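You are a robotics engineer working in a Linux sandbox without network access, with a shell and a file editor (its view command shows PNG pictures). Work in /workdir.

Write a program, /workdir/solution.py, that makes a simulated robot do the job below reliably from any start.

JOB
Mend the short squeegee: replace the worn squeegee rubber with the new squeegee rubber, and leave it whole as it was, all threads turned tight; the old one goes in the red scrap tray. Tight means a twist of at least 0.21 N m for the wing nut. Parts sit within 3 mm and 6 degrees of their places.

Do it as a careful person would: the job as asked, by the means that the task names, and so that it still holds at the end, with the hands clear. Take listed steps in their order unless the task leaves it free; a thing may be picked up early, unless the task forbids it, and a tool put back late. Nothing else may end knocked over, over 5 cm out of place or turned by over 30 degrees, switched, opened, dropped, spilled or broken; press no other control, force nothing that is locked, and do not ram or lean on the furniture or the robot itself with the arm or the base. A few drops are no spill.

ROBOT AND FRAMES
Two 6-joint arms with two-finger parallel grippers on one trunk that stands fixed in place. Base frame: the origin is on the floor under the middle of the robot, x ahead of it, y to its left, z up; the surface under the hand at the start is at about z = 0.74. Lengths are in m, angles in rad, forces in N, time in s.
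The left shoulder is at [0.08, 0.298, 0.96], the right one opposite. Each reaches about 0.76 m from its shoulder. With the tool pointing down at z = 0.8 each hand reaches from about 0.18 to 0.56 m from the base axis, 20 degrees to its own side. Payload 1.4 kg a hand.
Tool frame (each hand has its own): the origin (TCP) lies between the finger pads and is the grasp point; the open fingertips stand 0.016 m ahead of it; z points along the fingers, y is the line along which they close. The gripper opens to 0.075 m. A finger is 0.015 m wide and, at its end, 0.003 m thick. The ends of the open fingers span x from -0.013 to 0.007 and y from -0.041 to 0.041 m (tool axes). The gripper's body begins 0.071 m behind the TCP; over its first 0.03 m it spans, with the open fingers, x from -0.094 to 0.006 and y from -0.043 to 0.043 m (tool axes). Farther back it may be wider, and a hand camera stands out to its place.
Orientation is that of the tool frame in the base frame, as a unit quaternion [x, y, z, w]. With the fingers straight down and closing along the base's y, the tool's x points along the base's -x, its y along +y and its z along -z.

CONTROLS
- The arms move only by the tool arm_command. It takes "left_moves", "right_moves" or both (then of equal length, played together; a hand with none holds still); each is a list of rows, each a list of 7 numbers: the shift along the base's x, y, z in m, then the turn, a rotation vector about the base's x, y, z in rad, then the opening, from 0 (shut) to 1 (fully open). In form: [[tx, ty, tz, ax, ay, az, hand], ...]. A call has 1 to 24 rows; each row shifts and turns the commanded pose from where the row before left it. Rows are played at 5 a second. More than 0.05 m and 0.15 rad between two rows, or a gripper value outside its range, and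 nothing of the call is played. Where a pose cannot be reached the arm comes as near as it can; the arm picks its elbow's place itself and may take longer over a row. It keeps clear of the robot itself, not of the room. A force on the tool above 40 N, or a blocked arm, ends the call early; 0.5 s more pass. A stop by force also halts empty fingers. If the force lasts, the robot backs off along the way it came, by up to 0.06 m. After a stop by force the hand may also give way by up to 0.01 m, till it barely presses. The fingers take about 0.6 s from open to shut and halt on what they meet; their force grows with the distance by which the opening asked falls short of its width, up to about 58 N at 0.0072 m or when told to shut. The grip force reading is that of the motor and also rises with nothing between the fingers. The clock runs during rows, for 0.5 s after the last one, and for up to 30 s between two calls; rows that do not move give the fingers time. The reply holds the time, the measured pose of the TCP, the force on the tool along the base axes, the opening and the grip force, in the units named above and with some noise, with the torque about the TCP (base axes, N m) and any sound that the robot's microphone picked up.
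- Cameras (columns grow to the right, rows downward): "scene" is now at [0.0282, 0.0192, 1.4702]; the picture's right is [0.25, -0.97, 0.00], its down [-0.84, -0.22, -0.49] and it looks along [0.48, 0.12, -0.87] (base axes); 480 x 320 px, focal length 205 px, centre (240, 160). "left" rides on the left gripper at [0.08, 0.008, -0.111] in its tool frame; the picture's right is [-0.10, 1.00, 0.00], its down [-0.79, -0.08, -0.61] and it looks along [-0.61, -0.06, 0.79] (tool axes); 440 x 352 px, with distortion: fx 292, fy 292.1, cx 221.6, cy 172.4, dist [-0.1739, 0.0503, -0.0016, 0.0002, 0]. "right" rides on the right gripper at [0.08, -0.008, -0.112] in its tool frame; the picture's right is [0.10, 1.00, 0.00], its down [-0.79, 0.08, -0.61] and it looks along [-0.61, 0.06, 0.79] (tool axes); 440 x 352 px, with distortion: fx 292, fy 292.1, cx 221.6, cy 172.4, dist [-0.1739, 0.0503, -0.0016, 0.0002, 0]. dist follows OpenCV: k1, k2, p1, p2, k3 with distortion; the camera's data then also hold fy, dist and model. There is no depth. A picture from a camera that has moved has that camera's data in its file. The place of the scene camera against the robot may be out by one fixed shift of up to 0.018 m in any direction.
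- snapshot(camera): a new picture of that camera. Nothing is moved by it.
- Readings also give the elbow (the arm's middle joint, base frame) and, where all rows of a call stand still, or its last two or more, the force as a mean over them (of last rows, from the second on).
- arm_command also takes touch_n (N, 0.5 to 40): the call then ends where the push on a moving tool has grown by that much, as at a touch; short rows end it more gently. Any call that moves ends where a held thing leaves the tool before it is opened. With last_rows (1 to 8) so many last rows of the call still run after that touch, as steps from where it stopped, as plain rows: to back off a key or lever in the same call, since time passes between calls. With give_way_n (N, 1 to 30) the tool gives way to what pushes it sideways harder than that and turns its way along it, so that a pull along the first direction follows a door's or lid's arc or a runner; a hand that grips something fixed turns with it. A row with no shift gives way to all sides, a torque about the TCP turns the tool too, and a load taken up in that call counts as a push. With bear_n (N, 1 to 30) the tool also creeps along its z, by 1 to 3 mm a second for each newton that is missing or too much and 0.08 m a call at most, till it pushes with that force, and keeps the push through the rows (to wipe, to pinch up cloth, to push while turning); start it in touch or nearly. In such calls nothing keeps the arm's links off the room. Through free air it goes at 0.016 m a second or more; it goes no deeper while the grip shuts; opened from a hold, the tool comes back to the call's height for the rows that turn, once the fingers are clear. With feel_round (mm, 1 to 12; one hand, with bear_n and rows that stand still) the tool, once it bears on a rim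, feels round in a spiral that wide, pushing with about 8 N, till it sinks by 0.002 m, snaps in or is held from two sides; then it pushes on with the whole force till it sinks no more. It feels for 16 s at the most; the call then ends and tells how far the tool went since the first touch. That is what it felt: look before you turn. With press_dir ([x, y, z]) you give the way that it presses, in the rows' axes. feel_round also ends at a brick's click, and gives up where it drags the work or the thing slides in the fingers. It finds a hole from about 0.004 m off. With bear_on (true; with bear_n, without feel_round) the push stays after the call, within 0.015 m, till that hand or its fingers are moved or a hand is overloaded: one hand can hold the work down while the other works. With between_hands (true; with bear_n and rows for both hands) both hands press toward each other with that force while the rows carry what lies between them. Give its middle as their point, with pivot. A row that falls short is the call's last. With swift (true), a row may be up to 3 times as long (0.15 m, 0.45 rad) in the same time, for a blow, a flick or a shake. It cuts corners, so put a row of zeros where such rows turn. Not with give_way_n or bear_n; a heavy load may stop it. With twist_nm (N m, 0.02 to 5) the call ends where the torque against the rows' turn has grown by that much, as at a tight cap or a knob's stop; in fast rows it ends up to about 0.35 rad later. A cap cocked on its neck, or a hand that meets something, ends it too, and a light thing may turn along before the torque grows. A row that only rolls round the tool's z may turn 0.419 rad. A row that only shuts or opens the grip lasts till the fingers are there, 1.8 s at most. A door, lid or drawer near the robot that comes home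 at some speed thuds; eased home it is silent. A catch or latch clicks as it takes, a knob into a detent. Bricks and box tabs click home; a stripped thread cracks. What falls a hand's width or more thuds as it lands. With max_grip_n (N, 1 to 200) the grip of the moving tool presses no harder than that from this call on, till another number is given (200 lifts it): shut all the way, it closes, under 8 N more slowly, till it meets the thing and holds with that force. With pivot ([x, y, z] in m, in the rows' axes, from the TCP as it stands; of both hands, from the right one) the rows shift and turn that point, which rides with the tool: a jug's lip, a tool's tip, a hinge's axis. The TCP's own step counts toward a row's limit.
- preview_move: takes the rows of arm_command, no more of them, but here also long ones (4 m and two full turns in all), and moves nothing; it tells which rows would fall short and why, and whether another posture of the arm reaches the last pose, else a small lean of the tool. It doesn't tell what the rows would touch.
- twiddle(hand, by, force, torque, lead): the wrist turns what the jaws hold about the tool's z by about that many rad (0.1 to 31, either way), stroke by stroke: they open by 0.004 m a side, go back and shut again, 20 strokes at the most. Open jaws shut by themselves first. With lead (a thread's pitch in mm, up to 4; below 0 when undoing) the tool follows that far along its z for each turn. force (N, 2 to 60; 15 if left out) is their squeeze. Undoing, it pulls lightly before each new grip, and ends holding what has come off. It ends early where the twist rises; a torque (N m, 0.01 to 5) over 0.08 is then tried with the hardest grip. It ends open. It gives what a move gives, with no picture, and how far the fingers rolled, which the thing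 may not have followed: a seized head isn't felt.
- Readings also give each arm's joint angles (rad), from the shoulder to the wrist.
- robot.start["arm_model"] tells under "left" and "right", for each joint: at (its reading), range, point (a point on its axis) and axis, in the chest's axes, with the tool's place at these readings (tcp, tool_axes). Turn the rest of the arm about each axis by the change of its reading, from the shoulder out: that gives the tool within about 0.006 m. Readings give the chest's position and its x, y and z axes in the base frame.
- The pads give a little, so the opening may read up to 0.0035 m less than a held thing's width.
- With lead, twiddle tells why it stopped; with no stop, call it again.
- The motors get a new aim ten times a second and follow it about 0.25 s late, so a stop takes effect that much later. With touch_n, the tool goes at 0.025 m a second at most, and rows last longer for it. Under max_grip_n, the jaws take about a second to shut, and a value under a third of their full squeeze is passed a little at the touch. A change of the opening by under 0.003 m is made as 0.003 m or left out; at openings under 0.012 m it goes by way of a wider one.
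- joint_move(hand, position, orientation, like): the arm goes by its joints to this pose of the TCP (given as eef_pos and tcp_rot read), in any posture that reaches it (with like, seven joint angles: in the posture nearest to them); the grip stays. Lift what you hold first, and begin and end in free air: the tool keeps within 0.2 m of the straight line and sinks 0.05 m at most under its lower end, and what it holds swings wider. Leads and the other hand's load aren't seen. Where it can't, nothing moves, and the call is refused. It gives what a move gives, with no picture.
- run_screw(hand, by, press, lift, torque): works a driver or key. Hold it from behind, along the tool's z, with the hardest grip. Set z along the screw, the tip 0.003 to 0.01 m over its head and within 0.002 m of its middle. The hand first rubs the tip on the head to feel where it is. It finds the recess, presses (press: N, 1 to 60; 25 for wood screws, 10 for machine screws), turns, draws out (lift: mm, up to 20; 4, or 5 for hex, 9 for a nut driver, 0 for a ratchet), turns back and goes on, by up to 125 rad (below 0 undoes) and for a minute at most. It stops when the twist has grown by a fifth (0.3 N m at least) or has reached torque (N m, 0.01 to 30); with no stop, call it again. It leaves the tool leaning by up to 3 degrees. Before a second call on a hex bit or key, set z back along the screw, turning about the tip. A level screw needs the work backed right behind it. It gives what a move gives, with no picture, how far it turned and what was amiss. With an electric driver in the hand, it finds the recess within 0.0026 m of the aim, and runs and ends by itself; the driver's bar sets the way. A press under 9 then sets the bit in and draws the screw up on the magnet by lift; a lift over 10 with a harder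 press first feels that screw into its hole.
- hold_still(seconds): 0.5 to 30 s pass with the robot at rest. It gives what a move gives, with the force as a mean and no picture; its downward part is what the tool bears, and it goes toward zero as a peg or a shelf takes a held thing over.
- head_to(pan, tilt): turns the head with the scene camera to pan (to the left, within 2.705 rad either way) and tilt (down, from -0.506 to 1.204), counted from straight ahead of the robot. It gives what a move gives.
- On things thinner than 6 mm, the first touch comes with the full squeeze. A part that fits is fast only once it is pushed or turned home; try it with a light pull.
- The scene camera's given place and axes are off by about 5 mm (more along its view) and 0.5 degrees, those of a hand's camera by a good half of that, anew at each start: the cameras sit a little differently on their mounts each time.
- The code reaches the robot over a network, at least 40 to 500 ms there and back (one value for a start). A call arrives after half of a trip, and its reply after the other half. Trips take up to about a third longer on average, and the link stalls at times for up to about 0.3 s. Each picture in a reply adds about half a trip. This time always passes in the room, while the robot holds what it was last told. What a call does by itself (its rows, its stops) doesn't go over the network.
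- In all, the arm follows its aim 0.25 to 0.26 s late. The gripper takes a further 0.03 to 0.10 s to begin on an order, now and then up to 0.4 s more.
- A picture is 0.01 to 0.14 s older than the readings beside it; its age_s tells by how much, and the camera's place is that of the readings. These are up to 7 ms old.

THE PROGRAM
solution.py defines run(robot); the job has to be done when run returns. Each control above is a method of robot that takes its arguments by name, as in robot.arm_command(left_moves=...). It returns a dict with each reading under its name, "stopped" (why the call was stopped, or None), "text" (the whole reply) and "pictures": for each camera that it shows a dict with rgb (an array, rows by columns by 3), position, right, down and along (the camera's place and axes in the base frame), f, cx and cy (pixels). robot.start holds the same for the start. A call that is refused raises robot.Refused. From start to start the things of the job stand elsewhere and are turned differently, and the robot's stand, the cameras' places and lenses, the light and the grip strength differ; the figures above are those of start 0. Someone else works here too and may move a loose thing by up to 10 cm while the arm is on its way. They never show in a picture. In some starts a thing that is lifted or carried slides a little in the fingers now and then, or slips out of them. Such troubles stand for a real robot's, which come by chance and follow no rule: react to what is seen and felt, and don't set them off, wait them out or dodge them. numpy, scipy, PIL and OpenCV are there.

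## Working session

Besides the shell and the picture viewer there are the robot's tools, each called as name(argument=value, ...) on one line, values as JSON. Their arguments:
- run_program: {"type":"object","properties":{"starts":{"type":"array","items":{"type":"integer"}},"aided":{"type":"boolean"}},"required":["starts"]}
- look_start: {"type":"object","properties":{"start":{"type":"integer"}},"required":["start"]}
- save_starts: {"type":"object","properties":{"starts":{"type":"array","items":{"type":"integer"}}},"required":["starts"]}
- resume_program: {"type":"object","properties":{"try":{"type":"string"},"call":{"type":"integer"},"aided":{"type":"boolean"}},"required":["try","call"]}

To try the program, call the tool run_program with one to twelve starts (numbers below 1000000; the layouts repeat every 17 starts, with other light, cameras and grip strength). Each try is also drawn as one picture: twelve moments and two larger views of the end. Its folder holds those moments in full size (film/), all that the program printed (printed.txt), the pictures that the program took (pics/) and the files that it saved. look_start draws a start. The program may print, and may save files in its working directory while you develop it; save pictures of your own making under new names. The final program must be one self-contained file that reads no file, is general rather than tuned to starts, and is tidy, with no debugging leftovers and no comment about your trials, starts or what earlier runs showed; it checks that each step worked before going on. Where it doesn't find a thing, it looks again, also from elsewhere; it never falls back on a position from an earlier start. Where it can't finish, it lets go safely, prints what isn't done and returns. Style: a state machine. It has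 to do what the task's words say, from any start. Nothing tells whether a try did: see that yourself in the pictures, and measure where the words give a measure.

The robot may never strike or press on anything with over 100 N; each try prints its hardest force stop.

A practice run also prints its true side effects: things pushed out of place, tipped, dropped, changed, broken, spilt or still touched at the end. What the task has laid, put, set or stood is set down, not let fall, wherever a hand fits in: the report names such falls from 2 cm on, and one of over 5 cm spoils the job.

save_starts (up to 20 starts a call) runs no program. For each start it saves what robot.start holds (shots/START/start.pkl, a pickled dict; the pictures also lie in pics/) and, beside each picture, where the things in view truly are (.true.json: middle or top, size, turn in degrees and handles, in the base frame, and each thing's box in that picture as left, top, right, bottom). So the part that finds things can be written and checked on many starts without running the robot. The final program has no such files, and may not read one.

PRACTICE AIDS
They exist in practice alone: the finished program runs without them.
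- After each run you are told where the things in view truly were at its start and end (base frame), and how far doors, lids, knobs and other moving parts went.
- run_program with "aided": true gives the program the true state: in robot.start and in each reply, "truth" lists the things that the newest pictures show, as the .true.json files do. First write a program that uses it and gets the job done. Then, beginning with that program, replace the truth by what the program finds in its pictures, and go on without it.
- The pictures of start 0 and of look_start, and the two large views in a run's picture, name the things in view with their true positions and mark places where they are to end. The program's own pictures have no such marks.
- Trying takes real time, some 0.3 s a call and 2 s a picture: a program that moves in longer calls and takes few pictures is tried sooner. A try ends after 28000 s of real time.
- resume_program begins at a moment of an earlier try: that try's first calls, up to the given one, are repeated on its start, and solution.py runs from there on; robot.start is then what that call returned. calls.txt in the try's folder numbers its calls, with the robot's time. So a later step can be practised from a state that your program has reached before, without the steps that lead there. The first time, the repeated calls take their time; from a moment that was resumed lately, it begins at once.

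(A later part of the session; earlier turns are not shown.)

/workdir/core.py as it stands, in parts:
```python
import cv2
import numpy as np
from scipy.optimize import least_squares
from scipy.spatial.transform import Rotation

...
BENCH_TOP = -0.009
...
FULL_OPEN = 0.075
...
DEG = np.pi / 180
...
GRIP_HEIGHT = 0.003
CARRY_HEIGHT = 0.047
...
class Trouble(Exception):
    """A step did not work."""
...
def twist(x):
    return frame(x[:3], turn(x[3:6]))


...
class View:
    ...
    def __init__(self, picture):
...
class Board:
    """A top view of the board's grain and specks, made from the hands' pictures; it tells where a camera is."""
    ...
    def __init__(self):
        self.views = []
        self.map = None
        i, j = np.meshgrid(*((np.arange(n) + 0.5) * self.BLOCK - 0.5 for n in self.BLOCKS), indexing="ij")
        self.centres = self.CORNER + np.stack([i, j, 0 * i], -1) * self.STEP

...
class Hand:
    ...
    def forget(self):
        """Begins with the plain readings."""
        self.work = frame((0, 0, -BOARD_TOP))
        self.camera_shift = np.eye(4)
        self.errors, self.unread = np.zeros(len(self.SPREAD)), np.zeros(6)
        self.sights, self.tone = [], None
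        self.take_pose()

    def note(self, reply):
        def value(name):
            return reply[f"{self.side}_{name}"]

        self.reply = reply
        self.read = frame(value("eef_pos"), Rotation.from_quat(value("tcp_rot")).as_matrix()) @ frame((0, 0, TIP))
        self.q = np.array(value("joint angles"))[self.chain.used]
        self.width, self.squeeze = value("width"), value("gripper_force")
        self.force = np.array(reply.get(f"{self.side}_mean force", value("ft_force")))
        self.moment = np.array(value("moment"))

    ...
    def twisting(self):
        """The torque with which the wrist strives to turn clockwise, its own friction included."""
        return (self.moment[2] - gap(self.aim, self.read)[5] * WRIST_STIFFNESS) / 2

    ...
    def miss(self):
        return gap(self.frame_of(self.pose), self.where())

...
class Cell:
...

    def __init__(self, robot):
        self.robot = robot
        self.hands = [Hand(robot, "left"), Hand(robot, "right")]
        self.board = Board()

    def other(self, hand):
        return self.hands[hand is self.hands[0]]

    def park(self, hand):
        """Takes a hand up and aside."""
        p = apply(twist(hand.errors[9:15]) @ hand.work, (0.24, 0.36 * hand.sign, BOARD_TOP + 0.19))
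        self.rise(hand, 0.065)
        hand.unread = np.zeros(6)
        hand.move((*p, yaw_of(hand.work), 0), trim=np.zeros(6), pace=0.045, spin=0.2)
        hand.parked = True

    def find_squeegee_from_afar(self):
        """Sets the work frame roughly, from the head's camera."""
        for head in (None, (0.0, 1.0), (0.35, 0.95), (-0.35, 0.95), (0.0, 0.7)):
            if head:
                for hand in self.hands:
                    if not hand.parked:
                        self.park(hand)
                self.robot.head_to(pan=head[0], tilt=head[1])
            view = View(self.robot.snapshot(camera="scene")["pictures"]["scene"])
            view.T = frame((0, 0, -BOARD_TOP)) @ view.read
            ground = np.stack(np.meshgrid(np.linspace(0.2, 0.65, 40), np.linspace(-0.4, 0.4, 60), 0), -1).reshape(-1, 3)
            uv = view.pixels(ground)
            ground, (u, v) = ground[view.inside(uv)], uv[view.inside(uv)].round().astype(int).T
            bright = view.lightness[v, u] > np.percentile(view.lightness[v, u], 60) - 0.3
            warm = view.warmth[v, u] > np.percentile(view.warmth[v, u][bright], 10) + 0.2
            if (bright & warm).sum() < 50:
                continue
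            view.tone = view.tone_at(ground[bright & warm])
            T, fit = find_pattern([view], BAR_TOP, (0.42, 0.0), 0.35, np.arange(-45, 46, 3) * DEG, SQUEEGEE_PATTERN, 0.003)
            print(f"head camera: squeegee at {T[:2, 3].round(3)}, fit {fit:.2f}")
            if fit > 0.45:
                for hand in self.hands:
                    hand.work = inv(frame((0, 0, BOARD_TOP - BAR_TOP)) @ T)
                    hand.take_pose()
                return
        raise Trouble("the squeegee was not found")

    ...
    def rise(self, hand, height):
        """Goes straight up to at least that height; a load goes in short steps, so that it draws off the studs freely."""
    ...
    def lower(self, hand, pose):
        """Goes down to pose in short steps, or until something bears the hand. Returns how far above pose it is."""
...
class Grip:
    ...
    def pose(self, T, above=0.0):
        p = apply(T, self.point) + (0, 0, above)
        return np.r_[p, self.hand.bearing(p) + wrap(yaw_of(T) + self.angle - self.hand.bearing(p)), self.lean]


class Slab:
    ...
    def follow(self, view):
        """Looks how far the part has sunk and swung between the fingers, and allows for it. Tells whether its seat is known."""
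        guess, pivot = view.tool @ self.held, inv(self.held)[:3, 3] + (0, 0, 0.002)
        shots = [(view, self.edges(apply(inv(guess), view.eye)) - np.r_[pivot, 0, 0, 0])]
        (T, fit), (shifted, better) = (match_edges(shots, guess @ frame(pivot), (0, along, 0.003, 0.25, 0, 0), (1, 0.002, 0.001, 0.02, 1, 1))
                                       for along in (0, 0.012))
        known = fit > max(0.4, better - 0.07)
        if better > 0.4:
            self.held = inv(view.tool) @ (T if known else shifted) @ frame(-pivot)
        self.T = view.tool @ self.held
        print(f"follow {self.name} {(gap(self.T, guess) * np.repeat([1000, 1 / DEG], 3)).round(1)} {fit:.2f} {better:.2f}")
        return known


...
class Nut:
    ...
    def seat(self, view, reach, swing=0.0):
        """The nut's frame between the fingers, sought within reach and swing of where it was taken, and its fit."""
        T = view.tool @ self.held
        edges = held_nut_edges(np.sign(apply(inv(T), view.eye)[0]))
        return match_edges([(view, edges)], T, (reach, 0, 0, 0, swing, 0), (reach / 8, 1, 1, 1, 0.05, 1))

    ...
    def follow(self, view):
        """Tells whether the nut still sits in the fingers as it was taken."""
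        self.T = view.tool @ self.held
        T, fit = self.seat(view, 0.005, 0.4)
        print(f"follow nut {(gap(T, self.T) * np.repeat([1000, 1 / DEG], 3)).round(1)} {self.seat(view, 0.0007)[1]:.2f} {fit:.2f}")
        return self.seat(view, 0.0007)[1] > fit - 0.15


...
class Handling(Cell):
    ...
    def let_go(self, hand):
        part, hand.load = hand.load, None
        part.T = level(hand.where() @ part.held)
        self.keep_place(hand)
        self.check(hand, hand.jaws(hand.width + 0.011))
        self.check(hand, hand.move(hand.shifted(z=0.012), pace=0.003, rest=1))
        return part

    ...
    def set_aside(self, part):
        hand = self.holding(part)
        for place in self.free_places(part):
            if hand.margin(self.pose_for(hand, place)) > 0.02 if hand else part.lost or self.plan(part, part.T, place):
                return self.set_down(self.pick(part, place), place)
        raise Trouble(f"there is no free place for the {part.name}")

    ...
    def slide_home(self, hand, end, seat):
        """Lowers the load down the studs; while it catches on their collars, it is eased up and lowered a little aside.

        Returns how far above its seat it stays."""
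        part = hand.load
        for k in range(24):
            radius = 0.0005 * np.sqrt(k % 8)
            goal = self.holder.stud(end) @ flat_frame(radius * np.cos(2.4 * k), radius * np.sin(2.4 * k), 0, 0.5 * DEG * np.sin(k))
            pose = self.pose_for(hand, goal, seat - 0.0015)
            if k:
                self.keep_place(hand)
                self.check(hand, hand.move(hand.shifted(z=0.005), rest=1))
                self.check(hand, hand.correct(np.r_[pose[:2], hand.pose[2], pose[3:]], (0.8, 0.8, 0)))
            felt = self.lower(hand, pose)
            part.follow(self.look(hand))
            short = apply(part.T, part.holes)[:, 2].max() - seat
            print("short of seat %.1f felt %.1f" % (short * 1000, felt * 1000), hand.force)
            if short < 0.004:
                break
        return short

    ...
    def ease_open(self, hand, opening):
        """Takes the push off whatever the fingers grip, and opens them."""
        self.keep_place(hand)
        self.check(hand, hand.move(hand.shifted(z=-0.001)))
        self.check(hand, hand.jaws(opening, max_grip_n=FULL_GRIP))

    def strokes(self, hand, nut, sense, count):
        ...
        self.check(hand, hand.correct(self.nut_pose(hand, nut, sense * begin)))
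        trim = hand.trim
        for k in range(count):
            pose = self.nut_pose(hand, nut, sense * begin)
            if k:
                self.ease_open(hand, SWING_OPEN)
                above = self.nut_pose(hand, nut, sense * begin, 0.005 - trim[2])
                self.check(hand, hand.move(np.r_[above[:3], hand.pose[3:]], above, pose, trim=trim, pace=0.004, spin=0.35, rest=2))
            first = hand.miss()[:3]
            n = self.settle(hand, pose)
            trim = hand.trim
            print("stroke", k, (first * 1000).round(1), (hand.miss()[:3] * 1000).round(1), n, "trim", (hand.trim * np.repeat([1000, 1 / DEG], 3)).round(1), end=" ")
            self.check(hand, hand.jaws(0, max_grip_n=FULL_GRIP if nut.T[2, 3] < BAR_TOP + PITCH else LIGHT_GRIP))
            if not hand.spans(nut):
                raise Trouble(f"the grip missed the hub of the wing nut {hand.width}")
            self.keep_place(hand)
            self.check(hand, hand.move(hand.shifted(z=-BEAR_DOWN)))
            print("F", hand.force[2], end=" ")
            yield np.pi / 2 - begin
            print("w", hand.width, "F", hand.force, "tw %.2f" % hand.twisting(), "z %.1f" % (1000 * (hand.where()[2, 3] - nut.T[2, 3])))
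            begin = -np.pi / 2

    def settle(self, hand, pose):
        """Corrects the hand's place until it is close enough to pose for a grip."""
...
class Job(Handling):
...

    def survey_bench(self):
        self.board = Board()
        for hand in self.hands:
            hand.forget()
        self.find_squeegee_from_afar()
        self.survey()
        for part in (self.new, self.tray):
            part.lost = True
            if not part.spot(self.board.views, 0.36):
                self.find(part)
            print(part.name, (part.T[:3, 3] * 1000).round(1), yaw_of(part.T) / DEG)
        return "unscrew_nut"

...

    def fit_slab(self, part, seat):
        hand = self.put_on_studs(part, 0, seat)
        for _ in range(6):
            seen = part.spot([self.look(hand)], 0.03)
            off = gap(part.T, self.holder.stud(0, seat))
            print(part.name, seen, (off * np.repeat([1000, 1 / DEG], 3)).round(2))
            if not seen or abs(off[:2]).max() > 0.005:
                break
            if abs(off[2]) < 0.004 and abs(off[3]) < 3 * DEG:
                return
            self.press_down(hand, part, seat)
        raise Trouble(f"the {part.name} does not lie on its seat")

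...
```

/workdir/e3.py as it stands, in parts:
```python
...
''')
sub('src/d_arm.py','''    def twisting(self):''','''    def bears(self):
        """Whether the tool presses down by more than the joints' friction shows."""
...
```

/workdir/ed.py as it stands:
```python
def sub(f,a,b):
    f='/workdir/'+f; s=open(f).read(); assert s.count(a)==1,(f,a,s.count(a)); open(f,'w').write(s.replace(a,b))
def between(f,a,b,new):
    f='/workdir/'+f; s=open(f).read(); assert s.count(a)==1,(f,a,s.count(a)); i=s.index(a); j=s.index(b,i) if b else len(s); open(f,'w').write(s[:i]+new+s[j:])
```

```bash
cd /workdir && cp -r src src_dbg && cat src/b_view.py
```

```text
# ---------------------------------------------------------------- pictures

class View:
    """A picture and the pose T of its camera."""

    def __init__(self, picture):
        self.rgb = np.asarray(picture["rgb"])
        self.h, self.w = self.rgb.shape[:2]
        self.f = np.array([picture["f"], picture.get("fy", picture["f"])], float)
        self.c = np.array([picture["cx"], picture["cy"]], float) - 0.5
        self.dist = np.array(picture.get("dist", np.zeros(5)), float)
        axes = np.array([picture["right"], picture["down"], picture["along"]], float).T
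        self.read = frame(picture["position"], Rotation.from_matrix(axes).as_matrix())
        self.T = self.read
        self.log = np.log(self.rgb.astype(np.float32) + 8)
        soft = cv2.GaussianBlur(self.log, (0, 0), 0.8)
        self.warmth = soft[..., 0] - soft[..., 2]
        self.greenness = soft[..., 1] - (soft[..., 0] + soft[..., 2]) / 2
        self.lightness = soft.mean(2)
        self.tone = self.wood = self.tensor = self.tool = None
        self.sure = False
        self.hidden = np.zeros((self.h, self.w), np.uint8)

    @property
    def eye(self):
        return self.T[:3, 3]

    def gradients(self):
        """The products xx, xy and yy of the colour gradient."""
        if self.tensor is None:
            soft = cv2.GaussianBlur(self.log, (0, 0), 0.7)
            grey = soft.mean(2, keepdims=True)
            gx, gy = (cv2.Sobel(np.concatenate([grey, 2 * (soft - grey)], 2), -1, *d) / 8 for d in ((1, 0), (0, 1)))
            self.tensor = np.stack([(gx * gx).sum(2), (gx * gy).sum(2), (gy * gy).sum(2)], -1)
        return self.tensor

    def lens(self, Q):
        z = np.maximum(Q[..., 2], 1e-3)
        x, y = Q[..., 0] / z, Q[..., 1] / z
        k1, k2, p1, p2, k3 = self.dist.tolist()
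        r2 = np.minimum(x * x + y * y, 2.5)
        k = 1 + r2 * (k1 + r2 * (k2 + r2 * k3))
        u = x * k + 2 * p1 * x * y + p2 * (r2 + 2 * x * x)
        v = y * k + p1 * (r2 + 2 * y * y) + 2 * p2 * x * y
        (fx, fy), (cx, cy) = self.f.tolist(), self.c.tolist()
        return np.stack([u * fx + cx, v * fy + cy], -1)

    def pixels(self, P):
        return self.lens((np.asarray(P) - self.eye) @ self.T[:3, :3])

    def inside(self, uv, margin=0):
        return (uv >= margin).all(-1) & (uv < np.array([self.w, self.h]) - 1 - margin).all(-1)

    def rays(self, uv):
        K = np.array([[self.f[0], 0, self.c[0]], [0, self.f[1], self.c[1]], [0, 0, 1]])
        n = cv2.undistortPointsIter(np.asarray(uv, float).reshape(-1, 1, 2), K, self.dist, None, None,
                                    (cv2.TERM_CRITERIA_COUNT, 20, 0)).reshape(-1, 2)
        return np.c_[n, np.ones(len(n))] @ self.T[:3, :3].T

    def hit(self, uv, z=0.0):
        d = self.rays(uv)
        return self.eye + d * ((z - self.eye[2]) / d[:, 2])[:, None]

    def grid(self, plane, shape, step):
        """Pixels of a grid that starts at the origin of the frame plane and runs along its x and y."""
        M = (inv(self.T) @ plane).astype(np.float32)
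        i = np.arange(shape[0], dtype=np.float32)[:, None, None] * step
        j = np.arange(shape[1], dtype=np.float32)[None, :, None] * step
        return self.lens(M[:3, 3] + i * M[:3, 0] + j * M[:3, 1]).astype(np.float32)

    def slide(self, P):
        """How the board points P under fixed pixels move when the camera is nudged."""
        d = P - self.eye
        J = np.concatenate([np.tile(np.eye(3), (len(d), 1, 1)), np.cross(d[:, None], np.eye(3))], 2)
        return J[:, :2] - (d[:, :2] / d[:, 2:])[:, :, None] * J[:, 2:]

    def cover(self, T, lo, hi):
        """Mask of the box from lo to hi in the frame T."""
        axes = [np.linspace(a, b, n) for a, b, n in zip(lo, hi, (5, 7, 2))]
        uv = self.pixels(apply(T, np.stack(np.meshgrid(*axes), -1).reshape(-1, 3)))
        mask = np.zeros((self.h, self.w), np.uint8)
        cv2.fillConvexPoly(mask, cv2.convexHull(np.clip(uv, -2000, 2000).round().astype(np.int32)), 1)
        return mask

    def tone_at(self, P):
        """The typical colour of the picture at the points P."""
        uv = self.pixels(P)
        u, v = uv[self.inside(uv)].round().astype(int).T
        lit = self.lightness[v, u] > np.percentile(self.lightness[v, u], 80) - 0.5
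        return np.array([np.median(c[v, u][lit]) for c in (self.warmth, self.greenness, self.lightness)])

    def mark_wood(self, margin=0.0):
        """Marks the bare board with its specks."""
        warm, green, light = self.tone
        m = (abs(self.warmth - warm) < 0.17) & (abs(self.greenness - green) < 0.07) & (self.lightness > light - 0.9)
        m = cv2.morphologyEx(m.astype(np.uint8), cv2.MORPH_OPEN, disk(2))
        _, label, stats, _ = cv2.connectedComponentsWithStats(1 - m, connectivity=4)
        speck = stats[:, cv2.CC_STAT_AREA] < 700
        speck[0] = True
        grow = np.array([margin, margin, 0])
        m = speck[label].astype(np.uint8) * (1 - self.cover(np.eye(4), HOLDER_BOX[0] - grow, HOLDER_BOX[1] + grow))
        m[[0, -1]] = m[:, [0, -1]] = 0
        self.wood = cv2.erode(m, disk(3))

    def colour(self, name):
        """How much each pixel has that colour, from 0 to 1, judged against the board's tone."""
        warm, green, light = (c - t for c, t in zip((self.warmth, self.greenness, self.lightness), self.tone))
        if name == "dark":
            sheen = ramp(light, -0.2, -0.45) * ramp(warm, -0.27, -0.34)
            return np.maximum(ramp(light, -0.55, -1.0) * ramp(warm, 0.35, 0.1), sheen) * ramp(green, 0.25, 0.1)
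        if name == "green":
            return ramp(green, 0.15, 0.4)
        if name == "red":
            return ramp(green, -0.14, -0.26)
        return ramp(warm, 0.2, 0.45) * ramp(green, -0.25, -0.12)


def find_pattern(views, z, centre, reach, yaws, patches, step=0.002):
    """Finds a flat pattern at the height z. A patch is (colour, weight, x from, x to, half length).

    Returns its frame and how well it fits, 1 at best."""
    rim = int(np.ceil(max(max(abs(p[2]), abs(p[3]), p[4]) for p in patches) / step)) + 1
    n = int(reach / step) + rim
    plane = frame((centre[0] - n * step, centre[1] - n * step, z))
    seen, colours = 0, {p[0]: 0 for p in patches}
    for view in views:
        uv = view.grid(plane, (2 * n + 1, 2 * n + 1), step)
        weight = cv2.remap(1 - view.hidden.astype(np.float32), uv, None, cv2.INTER_NEAREST)
        seen = seen + weight
        for name in colours:
            colours[name] = colours[name] + weight * cv2.remap(view.colour(name), uv, None, cv2.INTER_LINEAR)
    layers = {name: c / np.maximum(seen, 1) for name, c in colours.items()}
    layers["seen"] = np.minimum(seen, 1)
    best, m = (-np.inf, None), 2 * (n - rim) + 1
    for yaw in yaws:
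        M = cv2.getRotationMatrix2D((n, n), -yaw / DEG, 1)
        sums = {name: cv2.integral(cv2.warpAffine(layer, M, seen.shape)) for name, layer in layers.items()}
        fit = 0
        for name, weight, x0, x1, half in patches:
            a, b, c, d = (rim + int(round(e / step + 0.5 + 1e-6)) for e in (x0, x1, -half, half))
            total, area = (S[b:b + m, d:d + m] - S[a:a + m, d:d + m] - S[b:b + m, c:c + m] + S[a:a + m, c:c + m]
                           for S in (sums[name], sums["seen"]))
            size = (b - a) * (d - c)
            fit = fit + weight * (total + 0.25 * (size - area)) / size
        i, j = np.unravel_index(np.argmax(fit), fit.shape)
        if fit[i, j] > best[0]:
            best = (fit[i, j], flat_frame(centre[0], centre[1], z, yaw) @ frame(((i + rim - n) * step, (j + rim - n) * step, 0)))
    return best[1], best[0]


def slab_pattern(colour, half, border=0.008):
    """A rectangle of one colour with none of it round about."""
    x, y = half[:2]
    ratio = (x + border) * (y + border) / (x * y)
    return [(colour, 1 + 0.5 / (ratio - 1), -x, x, y), (colour, -0.5 * ratio / (ratio - 1), -x - border, x + border, y + border)]


SQUEEGEE_PATTERN = [("dark", 0.4, -0.011, 0.011, 0.08), ("orange", 0.5, -0.034, -0.011, 0.08),
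                    ("orange", 0.4, 0.035, 0.059, 0.08), ("orange", -0.3, -0.011, 0.03, 0.08),
                    ("orange", -0.6, -0.06, 0.085, 0.12), ("dark", -0.5, -0.06, 0.085, 0.12)]


def box_outline(eye, half, step=0.003):
    """Points along the outline of a box about the origin as seen from eye, with directions and inner points."""
    points, along = [], []
    for k in range(3):
        a, b = (i for i in range(3) if i != k)
        for sa in (-1, 1):
            for sb in (-1, 1):
                if (sa * eye[a] > half[a]) != (sb * eye[b] > half[b]):
                    q = np.zeros((max(2, int(2 * half[k] / step)), 3))
                    q[:, k] = np.linspace(-1, 1, len(q)) * (half[k] - 0.002)
                    q[:, a], q[:, b] = sa * half[a], sb * half[b]
                    points.append(q)
                    along.append(np.tile(np.eye(3)[k], (len(q), 1)))
    points, along = np.vstack(points), np.vstack(along)
    return points, along, points * along


def finger_outline(width):
    """The same for the two fingertips, from the point between them, in the tool's axes."""
    edges = [((5.8, 0.7, 0), (5.8, 1.9, 0), 3), ((5.8, 2.9, -2), (5.8, 5.5, -16), 12),
             ((3.8, 0, 0), (-3.9, 0, 0), 7), ((-7.6, 0, -2), (-23.1, 0.4, -20), 12)]
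    points = np.vstack([np.linspace(a, b, n) for a, b, n in edges]) / 1000 + (0, width / 2 + 0.0003, 0)
    along = np.vstack([np.tile(unit(np.subtract(b, a)), (n, 1)) for a, b, n in edges])
    inner = np.tile((0, width / 2 + 0.002, -0.01), (len(points), 1))
    return tuple(np.vstack([a, a * (1, -1, 1)]) for a in (points, along, inner))


def outline_pixels(view, T, outline):
    """Pixels and outward normals of an outline that is given in the frame T."""
    points, along, inner = outline
    uv = view.pixels(apply(T, points))
    normal = unit((view.pixels(apply(T, points + along * 1e-4)) - uv)[:, ::-1] * (1, -1))
    return uv, normal * np.sign(((uv - view.pixels(apply(T, inner))) * normal).sum(1))[:, None]


def find_edges(image, uv, normal, reach, least):
    """Along each normal, the place where the image falls most steeply."""
    d = np.arange(-reach - 1.5, reach + 1.6, 0.5)
    side = normal[:, ::-1] * (1, -1)
    profile = sum(sample(image, (uv + side * k)[:, None] + normal[:, None] * d[:, None]) for k in (-1, 0, 1)) / 3
    fall, d = (profile[:, :-4] - profile[:, 4:]) / 2, d[2:-2]
    k = np.argmax(fall[:, 1:-1] * (1 - 0.4 * (d[1:-1] / (reach + 1)) ** 2), 1) + 1
    a, b, c = (fall[np.arange(len(k)), k + i] for i in (-1, 0, 1))
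    offset = d[k] + 0.5 * np.clip((a - c) / np.minimum(2 * (a - 2 * b + c), -1e-9), -1, 1)
    return uv + normal * offset[:, None], (b > least) & (b >= a) & (b >= c)


def fit_outline(shots, place, spread, reaches, least=4.0):
    """Fits an outline to the edges in pictures.

    A shot is (view, image that is high inside the outline, outline as a function of the frame, hidden
    pixels or None); place gives the frame from parameters that are expected within spread of zero.
    Returns the parameters and the share of the outline in view that was found."""
    x = np.zeros(len(spread) + 1)
    for reach in reaches:
        seen, expected = [], 0
        for view, image, shape, hidden in shots:
            outline = shape(place(x))
            uv, normal = outline_pixels(view, place(x), outline)
            visible = view.inside(uv, 3)
            if hidden is not None:
                visible &= sample(hidden, uv[None])[0] == 0
            edge, ok = find_edges(image, uv, normal, reach, least)
            ok &= visible
            expected += visible.sum()
            seen.append((view, outline[0][ok], edge[ok], normal[ok]))

        def misses(y):
            T = place(y)
            return np.concatenate([((v.pixels(apply(T, P)) - e) * n).sum(1) + y[-1] for v, P, e, n in seen])

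        scale, prior = max(0.3, reach / 8), np.r_[spread, 0.3]
        for _ in range(4):
            r = misses(x)
            J = np.stack([(misses(x + e) - r) / 1e-3 for e in np.diag(prior) * 1e-3], 1)
            w = 1 / (1 + (r / scale) ** 2) / (2 * scale) ** 2
            x = x - prior * np.linalg.solve((J.T * w) @ J + np.eye(len(x)), (J.T * w) @ r + x / prior)
    return x[:-1], (abs(misses(x)) < 0.8).sum() / max(expected, 20)


def box_shape(view, half):
    return lambda T: box_outline(apply(inv(T), view.eye), half)


def darkness(view):
    return -np.minimum(view.rgb.max(2), 130).astype(np.float32)


def circle_edges(x, y, z, radius, n):
    a = (np.arange(n) + 0.5) * 2 * np.pi / n
    return np.c_[x + radius * np.cos(a), y + radius * np.sin(a), z + 0 * a, -np.sin(a), np.cos(a), 0 * a]


def line_edges(a, b, n):
    a, b = np.array(a, float), np.array(b, float)
    return np.c_[a + (np.arange(n)[:, None] + 0.5) / n * (b - a), np.tile(unit(b - a), (n, 1))]


def nut_edges():
    """Points and directions of the edges on a wing nut's upper side; its wings lie along x."""
    edges = [circle_edges(0, 0, HUB_TOP, 0.0065, 28), circle_edges(0, 0, HUB_TOP, 0.003, 16)]
    for s in (-1, 1):
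        root, peak, end = (np.array([s * r, 0, z]) for r, z in ((0.0055, HUB_TOP), (0.0112, 0.0187), (0.0152, 0.0177)))
        side = np.array([0, 0.0018, 0])
        edges += [line_edges(a + t, b + t, n) for a, b, n in ((root, peak, 4), (peak, end, 3)) for t in (side, -side)]
        edges += [line_edges(a - side, a + side, 2) for a in (peak, end)]
    return np.vstack(edges)


def held_nut_edges(near):
    """Those edges of a nut between the fingers that run across its wings; near is the camera's side of it along x."""
    top, bottom = circle_edges(0, 0, HUB_TOP, 0.0065, 48), circle_edges(0, 0, 0, 0.0065, 48)
    beside = (abs(top[:, 1]) > 0.002) & (abs(top[:, 1]) < 0.0055)
    return np.vstack([top[beside], bottom[beside & (bottom[:, 0] * near > 0)]]
                     + [line_edges((-near * x, -0.0015, z), (-near * x, 0.0015, z), 5) for x, z in ((0.0112, 0.0187), (0.0152, 0.0177))])


def stud_edges(eye, foot):
    """The same for a stud that shows from the height foot up, as seen from eye."""
    side = 0.003 * unit(np.cross(eye, (0, 0, 1)))
    rim, base = circle_edges(0, 0, STUD_TOP - 0.0007, 0.003, 20), circle_edges(0, 0, foot, 0.0033, 16)
    return np.vstack([circle_edges(0, 0, STUD_TOP, 0.0023, 8), rim[rim[:, :2] @ eye[:2] < 0], base[base[:, :2] @ eye[:2] > 0]]
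                     + [line_edges(t + (0, 0, foot + 0.001), t + (0, 0, STUD_TOP - 0.001), 10) for t in (side, -side)])


def edge_fit(view, edges, frames):
    """How clearly the edges show, from 0 to 1, with the thing in each of the frames."""
    M = (inv(view.T) @ frames).astype(np.float32)
    points, along = (edges[:, k:k + 3].astype(np.float32) @ M[:, :3, :3].transpose(0, 2, 1) for k in (0, 3))
    points += M[:, None, :3, 3]
    uv = view.lens(points)
    t = unit(view.lens(points + along * np.float32(1e-3)) - uv)
    J = cv2.remap(view.gradients(), uv, None, cv2.INTER_CUBIC)
    across = J[..., 0] * t[..., 1] ** 2 - 2 * J[..., 1] * t[..., 0] * t[..., 1] + J[..., 2] * t[..., 0] ** 2
    across, askew = np.sqrt(np.maximum([across, J[..., 0] + J[..., 2] - across], 0))
    seen = cv2.remap(1 - view.hidden, uv, None, cv2.INTER_NEAREST)
    return (seen * (across - askew) / (across + askew + 0.05)).sum(1) / np.maximum(seen.sum(1), 0.7 * len(edges))


def match_edges(shots, T, reach, step):
    """Seeks a thing within reach of the frame T: shifts and turns about its own axes.

    A shot is (view, edges). Returns the best frame and its fit."""
    reach, step = np.array(reach, float), np.array(step, float)
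    best, counts = np.zeros(6), np.round(reach / step)
    for _ in range(7):
        X = best + np.stack(np.meshgrid(*(np.arange(-n, n + 1) for n in counts)), -1).reshape(-1, 6) * step
        frames = np.tile(np.eye(4), (len(X), 1, 1))
        frames[:, :3, 3], frames[:, :3, :3] = X[:, :3], Rotation.from_rotvec(X[:, 3:]).as_matrix()
        frames = T @ frames
        fit = np.concatenate([np.mean([edge_fit(view, edges, frames[k:k + 4000]) for view, edges in shots], 0)
                              for k in range(0, len(X), 4000)])
        k = np.argmax(fit)
        best, counts, step = X[k], np.sign(reach), step * 0.6
    return frames[k], fit[k]
```

```bash
cd /workdir && cat src/c_board.py; sed -n 128,136p src/a_base.py; grep -n "print(" src/*.py | cut -c1-150
```

```text
# ---------------------------------------------------------------- the board as a landmark

class Board:
    """A top view of the board's grain and specks, made from the hands' pictures; it tells where a camera is."""
    STEP, BLOCK, BLOCKS = 0.0007, 16, (30, 74)
    CORNER = np.array([-0.2, -0.41, 0.0])

    def __init__(self):
        self.views = []
        self.map = None
        i, j = np.meshgrid(*((np.arange(n) + 0.5) * self.BLOCK - 0.5 for n in self.BLOCKS), indexing="ij")
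        self.centres = self.CORNER + np.stack([i, j, 0 * i], -1) * self.STEP

    def top_view(self, view):
        """The fine pattern of the wood in a picture, where it is valid, and its first block; or None."""
        uv = view.pixels(self.centres)
        seen = (cv2.remap(view.wood, uv.astype(np.float32), None, cv2.INTER_NEAREST) > 0)
        seen &= np.linalg.norm(self.centres - view.eye, axis=-1) < 0.45
        if not seen.any():
            return None
        at = np.argwhere(seen)
        lo, hi = np.maximum(at.min(0) - 1, 0), np.minimum(at.max(0) + 2, self.BLOCKS)
        uv = view.grid(frame(self.CORNER + np.r_[lo, 0] * self.BLOCK * self.STEP), (hi - lo) * self.BLOCK, self.STEP)
        mask = cv2.remap(view.wood, uv, None, cv2.INTER_NEAREST).astype(np.float32)
        image = cv2.remap(view.log, uv, None, cv2.INTER_LINEAR) * mask[..., None]
        fine, broad = (cv2.GaussianBlur(image, (0, 0), s) / np.maximum(cv2.GaussianBlur(mask, (0, 0), s), 1e-3)[..., None]
                       for s in (1.3, 4.0))
        return (fine - broad) * mask[..., None], cv2.erode(mask, disk(3)), lo

    def shifts(self, A, B):
        """Block by block, the normal equations for the shift between two top views; or None."""
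        if A is None or B is None:
            return None
        lo = np.maximum(A[2], B[2])
        size = np.minimum(*(X[2] + np.array(X[1].shape) // self.BLOCK for X in (A, B))) - lo
        if size.min() < 1:
            return None
        cut_a, cut_b = (tuple(slice(s * self.BLOCK, (s + n) * self.BLOCK) for s, n in zip(lo - X[2], size)) for X in (A, B))
        mask, a, b = A[1][cut_a] * B[1][cut_b], A[0][cut_a], B[0][cut_b]
        if mask.sum() < 2000:
            return None

        def mean(X):
            X = X[..., 0] + X[..., 1] + X[..., 2] if X.ndim == 3 else X
            return cv2.resize(X * mask, size[::-1].tolist(), interpolation=cv2.INTER_AREA).astype(float)

        filled, aa, bb = mean(mask), mean(a * a), mean(b * b)
        likeness = mean(a * b) / np.sqrt(aa * bb + 1e-14)
        ka, kb = (np.kron((e + 1e-7) ** -0.5, np.ones((self.BLOCK,) * 2)).astype(np.float32)[..., None] for e in (aa, bb))
        gx, gy = ((cv2.Sobel(a, -1, *d) * ka + cv2.Sobel(b, -1, *d) * kb) / 16 for d in ((0, 1), (1, 0)))
        diff, ok = a * ka - b * kb, (filled > 0.3) & (likeness > 0.55)
        if ok.sum() < 8:
            return None
        weight, xy = (filled * 6 / (1.02 - likeness))[ok, None], mean(gx * gy)
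        H = np.stack([mean(gx * gx), xy, xy, mean(gy * gy)], -1)[ok] * weight / self.STEP ** 2
        r = np.stack([mean(gx * diff), mean(gy * diff)], -1)[ok] * weight / self.STEP
        return self.centres[tuple((np.argwhere(ok) + lo).T)], H.reshape(-1, 2, 2), r, ok.sum() / (filled > 0.3).sum()

    @staticmethod
    def solve(terms, spread, pull):
        """Robust least squares over terms (columns, J, H, r), with a prior toward pull."""
        x = np.zeros(len(spread))
        for _ in range(4):
            A, g = np.diag(spread ** -2.0), pull / spread ** 2
            for columns, J, H, r in terms:
                e = r - np.einsum("nab,nb->na", H, J @ x[columns])
                miss = (e * np.linalg.solve(H + 1e3 * np.eye(2), e[..., None])[..., 0]).sum(1)
                Jw = J / (1 + miss / (2 * np.median(miss) + 1))[:, None, None]
                A[np.ix_(columns, columns)] += np.einsum("nai,naj->ij", Jw, H @ J)
                g[columns] += np.einsum("nai,na->i", Jw, r)
            x = np.linalg.solve(A, g)
        return x

    def draw(self):
        shape = tuple(n * self.BLOCK for n in self.BLOCKS)
        total, weights = np.zeros(shape + (3,), np.float32), np.zeros(shape, np.float32)
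        for view in self.views:
            image, mask, lo = self.top_view(view)
            blocks = tuple(slice(s, s + n // self.BLOCK) for s, n in zip(lo, mask.shape))
            cut = tuple(slice(s.start * self.BLOCK, s.stop * self.BLOCK) for s in blocks)
            d = np.linalg.norm(self.centres[blocks] - view.eye, axis=-1)
            sharp = cv2.resize(((view.eye[2] / d) ** 2 * (0.25 / d) ** 4).astype(np.float32), mask.shape[::-1])
            weight = sharp * mask * cv2.blur(mask, (9, 9))
            total[cut] += image * weight[..., None]
            weights[cut] += weight
        self.map = total / np.maximum(weights, 1e-9)[..., None], (weights > 0).astype(np.float32), np.zeros(2, int)

    def match_specks(self, view, reach):
        """Corrects the camera's pose roughly, from specks that are sought within reach."""
        top = self.top_view(view)
        if top is None:
            return
        image, mask, known, known_mask = (cv2.resize(X, None, fx=0.5, fy=0.5, interpolation=cv2.INTER_AREA)
                                          for X in (top[0] * top[1][..., None], top[1], *self.map[:2]))
        lo, pad, h = top[2] * self.BLOCK // 2, int(reach / self.STEP / 2) + 1, 8
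        known = cv2.copyMakeBorder(known, pad, pad, pad, pad, cv2.BORDER_CONSTANT, value=0)
        corner = cv2.cornerMinEigenVal(image.mean(2), 7) * (cv2.blur(mask, (9, 9)) > 0.9) * (cv2.blur(mask, (17, 17)) > 0.7)
        corner *= known_mask[lo[0]:lo[0] + mask.shape[0], lo[1]:lo[1] + mask.shape[1]] > 0.5
        corner[:h] = corner[-h - 1:] = corner[:, :h] = corner[:, -h - 1:] = 0
        peaks = np.argwhere((corner == cv2.dilate(corner, disk(6))) & (corner > 0))
        pairs = []
        for i, j in sorted(peaks.tolist(), key=lambda p: -corner[p[0], p[1]])[:60]:
            patch, (a, b) = image[i - h:i + h + 1, j - h:j + h + 1], lo + (i, j)
            window = known[a - h:a + h + 1 + 2 * pad, b - h:b + h + 1 + 2 * pad]
            energy = cv2.boxFilter((window ** 2).sum(2), -1, (2 * h + 1,) * 2, normalize=False)[h:-h, h:-h]
            own = (patch ** 2).sum()
            fit = cv2.matchTemplate(window, patch, cv2.TM_CCORR) / np.sqrt(np.maximum(energy, 0.3 * own) * own)
            _, best, _, (db, da) = cv2.minMaxLoc(fit)
            if best > 0.55:
                pairs.append(((a, b, -0.25), (a + da - pad, b + db - pad, -0.25)))
        if len(pairs) < 6:
            return
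        here, there = self.CORNER + (np.array(pairs).transpose(1, 0, 2) * 2 + 0.5) * self.STEP
        _, agree = cv2.estimateAffine2D(here[:, :2] * 1e3, there[:, :2] * 1e3, ransacReprojThreshold=1.5 + reach * 80)
        if agree is None or agree.sum() < 6:
            return
        weight, uv, moved = agree[:, 0].astype(float), view.pixels(here), np.zeros(6)
        firm = np.repeat([2 / reach, 0.5 / reach], 3) ** 2
        for k in range(8):
            P = view.hit(uv)
            miss, J = (there - P)[:, :2] / 0.001, view.slide(P) / 0.001
            if k > 1:
                weight = 1 / (1 + (miss ** 2).sum(1) / 2) ** 2
            d = np.linalg.solve(np.einsum("n,nai,naj->ij", weight, J, J) + np.diag(firm),
                                np.einsum("n,nai,na->i", weight, J, miss) - moved * firm)
            view.T, moved = nudged(view.T, d), moved + d

    def locate(self, view, reach):
        """Finds the camera's pose from a guess that is good to about reach. Tells whether it did."""
        for r in (reach, 0.008) if reach > 0.012 else (reach,):
            view.mark_wood(0.002 + r / 4)
            self.match_specks(view, r)
        view.mark_wood(0.002)
        moved = np.zeros(6)
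        for _ in range(10):
            found = self.shifts(self.top_view(view), self.map)
            if found is None:
                return False
            J = view.slide(found[0])
            d = self.solve([(np.arange(6), J, *found[1:3])], np.repeat([0.003, 0.015], 3), -moved)
            view.T, moved = nudged(view.T, d), moved + d
            if abs(J @ d).mean() < 1.5e-5:
                break
        view.quality = len(found[0]), found[3]
        return len(found[0]) >= 30 and found[3] > 0.6

    def adjust(self, rounds):
        """Makes the poses of all the map's pictures agree with each other."""
        n = len(self.views)
        for _ in range(rounds if n > 1 else 0):
            tops, terms = [self.top_view(v) for v in self.views], []
            for a in range(n):
                for b in range(a):
                    found = self.shifts(tops[a], tops[b])
                    if found is not None:
                        J = np.concatenate([self.views[a].slide(found[0]), -self.views[b].slide(found[0])], 2)
                        terms.append((np.r_[6 * a:6 * a + 6, 6 * b:6 * b + 6], J, *found[1:3]))
            x = self.solve(terms, np.tile(np.repeat([0.01, 0.05], 3), n), np.zeros(6 * n)).reshape(n, 6)
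            for view, d in zip(self.views, x):
                view.T = nudged(view.T, d)
            if abs(x[:, :3]).max() < 1e-4:
                break
        self.draw()

    def rebase(self, origin, scale=1.0):
        """Makes the frame origin the work frame, and scale the unit of length."""
        for view in self.views:
            view.T = inv(origin) @ view.T
            view.T[:3, 3] /= scale
            view.mark_wood(0.002)
        self.draw()


def ramp(x, lo, hi):
    return np.clip((x - lo) / (hi - lo), 0, 1).astype(np.float32)


def sample(image, uv):
    return cv2.remap(image, uv.astype(np.float32), None, cv2.INTER_LINEAR, borderMode=cv2.BORDER_REPLICATE)


src/e_cell.py:44:            print(f"head camera: squeegee at {T[:2, 3].round(3)}, fit {fit:.2f}")
src/e_cell.py:70:        print(f"bar: off by {(place(x)[:2, 3] * 1000).round(1)} mm, {x[2] / DEG:.2f} degrees, scale {x[3] * 100:.2f} %, share {share:
src/e_cell.py:109:                    print(f"hand camera: squeegee at {T[:2, 3].round(3)}, fit {fit:.2f}")
src/e_cell.py:115:                    print("survey: picture not placed", hand.side, x, y)
src/f_parts.py:135:        print(f"follow {self.name} {(gap(self.T, guess) * np.repeat([1000, 1 / DEG], 3)).round(1)} {fit:.2f} {better:.2f}")
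src/f_parts.py:241:        print("take", (gap(self.seat(view, 0.0007)[0], view.tool @ self.held) * 1000).round(2), self.seat(view, 0.0007)[1])
src/f_parts.py:249:        print(f"follow nut {(gap(T, self.T) * np.repeat([1000, 1 / DEG], 3)).round(1)} {self.seat(view, 0.0007)[1]:.2f} {fit:.2f}")
src/f_parts.py:267:        print(f"studs {ends}: {(T[:2, 3] * 1000).round(2)} {yaw_of(T) / DEG:.2f} fit {fit:.2f}")
src/g_job.py:96:                print(f"the {part.name} is {apart(part.T, before) * 1000:.0f} mm from where it was")
src/g_job.py:122:        print("draw clear", hand.side, hook.pose(part.T), hook.pose(T), merit((hook, T)))
src/g_job.py:229:                print("over studs", (gap(part.T, goal) * np.repeat([1000, 1 / DEG], 3)).round(2), hand.force)
src/g_job.py:252:            print("short of seat %.1f felt %.1f" % (short * 1000, felt * 1000), hand.force)
src/g_job.py:283:        print("press", self.lower(hand, np.r_[point[:2], seat + part.height - 0.002, hand.pose[3:]]), hand.force)
src/g_job.py:312:        print(f"nut {nut.end}: {(T[:3, 3] * 1000).round(2)} {yaw_of(T) / DEG:.0f} fit {fit:.2f} drag {np.round(drag, 2)}")
src/g_job.py:353:            print("stroke", k, (first * 1000).round(1), (hand.miss()[:3] * 1000).round(1), n, "trim", (hand.trim * np.repeat([1000, 1
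src/g_job.py:359:            print("F", hand.force[2], end=" ")
src/g_job.py:361:            print("w", hand.width, "F", hand.force, "tw %.2f" % hand.twisting(), "z %.1f" % (1000 * (hand.where()[2, 3] - nut.T[2, 3]
src/g_job.py:404:                print("%.0f:%.2f" % (step / DEG, hand.twisting() - drag), end=" ")
src/g_job.py:406:                    print("tight")
src/g_job.py:437:            print(f"{self.STEPS[self.state]}: {trouble}")
src/g_job.py:443:                print("not done: " + "; ".join(self.STEPS[name] for name in names[names.index(self.state):]))
src/g_job.py:454:                print(f"raising the {hand.side} hand: {trouble}")
src/g_job.py:464:                print(f"clearing the {hand.side} hand: {trouble}")
src/g_job.py:466:            print("done: the new rubber is clamped, both wing nuts are tight, and the worn rubber is in the scrap tray")
src/g_job.py:478:            print(part.name, (part.T[:3, 3] * 1000).round(1), yaw_of(part.T) / DEG)
src/g_job.py:519:        print("tray", (self.tray.T[:3, 3] * 1000).round(1), yaw_of(self.tray.T) / DEG)
src/g_job.py:524:        print("old", self.old.lost, (gap(self.old.T, self.place_in_tray()) * np.repeat([1000, 1 / DEG], 3)).round(2))
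src/g_job.py:534:            print(part.name, seen, (off * np.repeat([1000, 1 / DEG], 3)).round(2))
src/g_job.py:575:        print("inspect", (gap(self.bar.T, self.holder.stud(0, RUBBER_TOP)) * np.repeat([1000, 1 / DEG], 3)).round(2))
```

```bash
cd /workdir && cat > /tmp/p3.py <<'EOF'
import sys,re; sys.path.insert(0,'/workdir')
from ed import *
def drop(f,*starts):
    p='/workdir/'+f; L=open(p).read().split('\n')
    for s in starts:
        hit=[i for i,l in enumerate(L) if l.strip().startswith(s)]
        assert len(hit)==1,(f,s,len(hit)); del L[hit[0]]
    open(p,'w').write('\n'.join(L))
drop('src/e_cell.py','print(f"head camera','print(f"bar: off','print(f"hand camera','print("survey: picture')
drop('src/f_parts.py','print(f"follow {self','print("take"','print(f"follow nut','print(f"studs')
drop('src/c_board.py','view.quality')
drop('src/g_job.py','print("draw clear"','print("over studs"','print("short of seat','print(f"nut {nut.end}','print("stroke"','print("F"','print("w"',
     'print("%.0f:%.2f"','print(part.name, (part.T','print("tray"','print("old"','print(part.name, seen','print("inspect"','first = hand.miss()')
g='src/g_job.py'
sub('src/f_parts.py','''        T, fit = self.seat(view, 0.005, 0.4)
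        return self.seat(view, 0.0007)[1] > fit - 0.15''','''        return self.seat(view, 0.0007)[1] > self.seat(view, 0.005, 0.4)[1] - 0.15''')
sub(g,'''print("press", self.lower(hand, np.r_[point[:2], seat + part.height - 0.002, hand.pose[3:]]), hand.force)''',
      '''self.lower(hand, np.r_[point[:2], seat + part.height - 0.002, hand.pose[3:]])''')
sub(g,'felt = self.lower(hand, pose)','self.lower(hand, pose)')
sub(g,'for k in range(24):\n            radius = 0.0005 * np.sqrt(k % 8)','for k in range(8):\n            radius = 0.0005 * np.sqrt(k)')
sub(g,'n = self.settle(hand, pose)','self.settle(hand, pose)')
sub(g,'                return k\n','                return\n')
sub(g,'raise Trouble(f"the grip missed the hub of the wing nut {hand.width}")','raise Trouble("the grip missed the hub of the wing nut")')
sub(g,'''                    print("tight")''','''                    print(f"the wing nut holds a twist of {hand.twisting() - drag:.2f} N m")''')
sub(g,'''if abs(off[2]) < 0.004 and abs(off[3]) < 3 * DEG:''','''if (abs(off[2:5]) < (0.004, 3 * DEG, 9 * DEG)).all():''')
sub(g,'''    def fit_slab(self, part, seat):
''','''    def fit_slab(self, part, seat):
        """Puts a slab on its seat. A rubber overhangs the holder, and may tip a little until the bar lies on it."""
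''')
between(g,'''    def __init__(self, robot):
        super().__init__(robot)
        self.state''','''    def survey_bench(self):''','''    def __init__(self, robot):
        super().__init__(robot)
        self.state, self.nut = "survey_bench", self.nuts[0]
        self.mended = False
        self.tries = Counter()
        # A picture that cannot be evaluated fails its step like any other trouble.
        self.setbacks = (Trouble, robot.Refused, ValueError, IndexError, cv2.error)

    def run(self):
        while self.state in self.STEPS and self.tries[self.state, self.nut.end] < self.TRIES:
            self.step()
        self.finish()

    def step(self):
        self.tries[self.state, self.nut.end] += 1
        print(f"step: {self.STEPS[self.state]}")
        try:
            self.state = getattr(self, self.state)()
        except self.setbacks as trouble:
            print(f"failed: {trouble}")
            for hand in self.hands:
                self.attempt(self.free_hand, hand)

    def attempt(self, action, hand):
        try:
            action(hand)
        except self.setbacks as trouble:
            print(f"the {hand.side} hand: {trouble}")

    def free_hand(self, hand):
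        """Frees a hand that has no load from whatever it grips, and takes it up."""
        if not hand.load and hand.opening < 0.01:
            self.ease_open(hand, min(FULL_OPEN, max(hand.width + 0.012, 0.03)))
        self.rise(hand, CARRY_HEIGHT + GRIP_HEIGHT)

    def unload_here(self, hand):
        """Lowers the load until it rests on whatever is under it, and lets go."""
        self.lower(hand, np.r_[hand.pose[:2], BENCH_TOP, hand.pose[3:]])
        self.let_go(hand)

    def finish(self):
        """Leaves the hands empty and clear, and tells how far the job has got."""
        for hand in self.hands:
            for unload in (lambda h: self.set_aside(h.load), self.unload_here):
                if hand.load:
                    self.attempt(unload, hand)
            if not hand.parked:
                self.attempt(self.park, hand)
        if self.state == "done":
            print("done: the new rubber is clamped, both wing nuts are tight, and the worn rubber is in the scrap tray")
        else:
            print("not done: " + "; ".join(self.STEPS[name] for name in self.steps_left()))

    def steps_left(self):
        names = list(self.STEPS)
        if self.mended:
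            return list(dict.fromkeys([self.state, "inspect"]))
        other_nut_waits = (self.state, self.nut) in (("remove_nut", self.nuts[0]), ("tighten_nut", self.nuts[1]))
        return names[names.index(self.state) - other_nut_waits:]

    # -- states

''')
sub(g,'''        self.board = Board()
        for hand in self.hands:
            hand.forget()
''','''        for hand in self.hands:
            hand.forget()
            if self.board.views and not hand.parked:
                self.park(hand)
        self.board = Board()
''')
sub('src/a_base.py','''import cv2
import numpy as np
from scipy.optimize import least_squares
''','''"""Mends the short squeegee.

The wing nuts and the clamp bar come off and are set aside, the worn rubber goes into the scrap tray, the new one
goes onto the studs, and bar and nuts go back on; the nuts are turned until they hold the twist.

The arms' readings are too rough for this, so the grain of the work board is mapped first. Every later picture
from a hand's camera is placed on that map, which tells where the fingers and the parts truly are.
"""
from collections import Counter

import cv2
import numpy as np
''')
sub('src/d_arm.py','''self.width, self.squeeze = value("width"), value("gripper_force")''','''self.width = value("width")''')
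EOF
python /tmp/p3.py && ./build.sh && python - <<'EOF'
import ast,re,collections
s=open('/workdir/core.py').read(); t=ast.parse(s)
names=collections.Counter(re.findall(r'[A-Za-z_]\w*',s))
defs=[n.name for n in ast.walk(t) if isinstance(n,(ast.FunctionDef,ast.ClassDef))]
defs+=[x.id for n in ast.walk(t) if isinstance(n,ast.Assign) for tt in n.targets for x in ast.walk(tt) if isinstance(x,ast.Name)]
defs+=[x.attr for n in ast.walk(t) if isinstance(n,ast.Assign) for tt in n.targets for x in ast.walk(tt) if isinstance(x,ast.Attribute)]
print('once:',sorted({d for d in defs if names[d]==1}))
loads={n.attr for n in ast.walk(t) if isinstance(n,ast.Attribute) and isinstance(n.ctx,ast.Load)}
print('attrs never read:',{n.attr for n in ast.walk(t) if isinstance(n,ast.Attribute) and isinstance(n.ctx,ast.Store)}-loads)
for f in ast.walk(t):
    if isinstance(f,ast.FunctionDef):
        st={n.id for n in ast.walk(f) if isinstance(n,ast.Name) and isinstance(n.ctx,ast.Store)}|{a.arg for a in f.args.args}
        ld={n.id for n in ast.walk(f) if isinstance(n,ast.Name) and isinstance(n.ctx,ast.Load)}
        u=st-ld-{'_','self'}
        if u: print(f.name,u)
print(len(s.split('\n')),max(len(l) for l in s.split('\n')),sum(len(l)>130 for l in s.split('\n')))
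EOF
grep -n "least_squares" core.py; grep -h "from where it was" runs/03[46]*/dev.txt | sed 's/^\[[0-9]*\] //' | sort | uniq -c | sort -rn | head -30
```

```text
once: []
attrs never read: set()
1925 143 14
      3 the wing nut is 55 mm from where it was
      1 the wing nut is 91 mm from where it was
      1 the wing nut is 83 mm from where it was
      1 the wing nut is 77 mm from where it was
      1 the wing nut is 70 mm from where it was
      1 the wing nut is 66 mm from where it was
      1 the wing nut is 65 mm from where it was
      1 the wing nut is 59 mm from where it was
      1 the wing nut is 58 mm from where it was
      1 the wing nut is 51 mm from where it was
      1 the clamp bar is 96 mm from where it was
```

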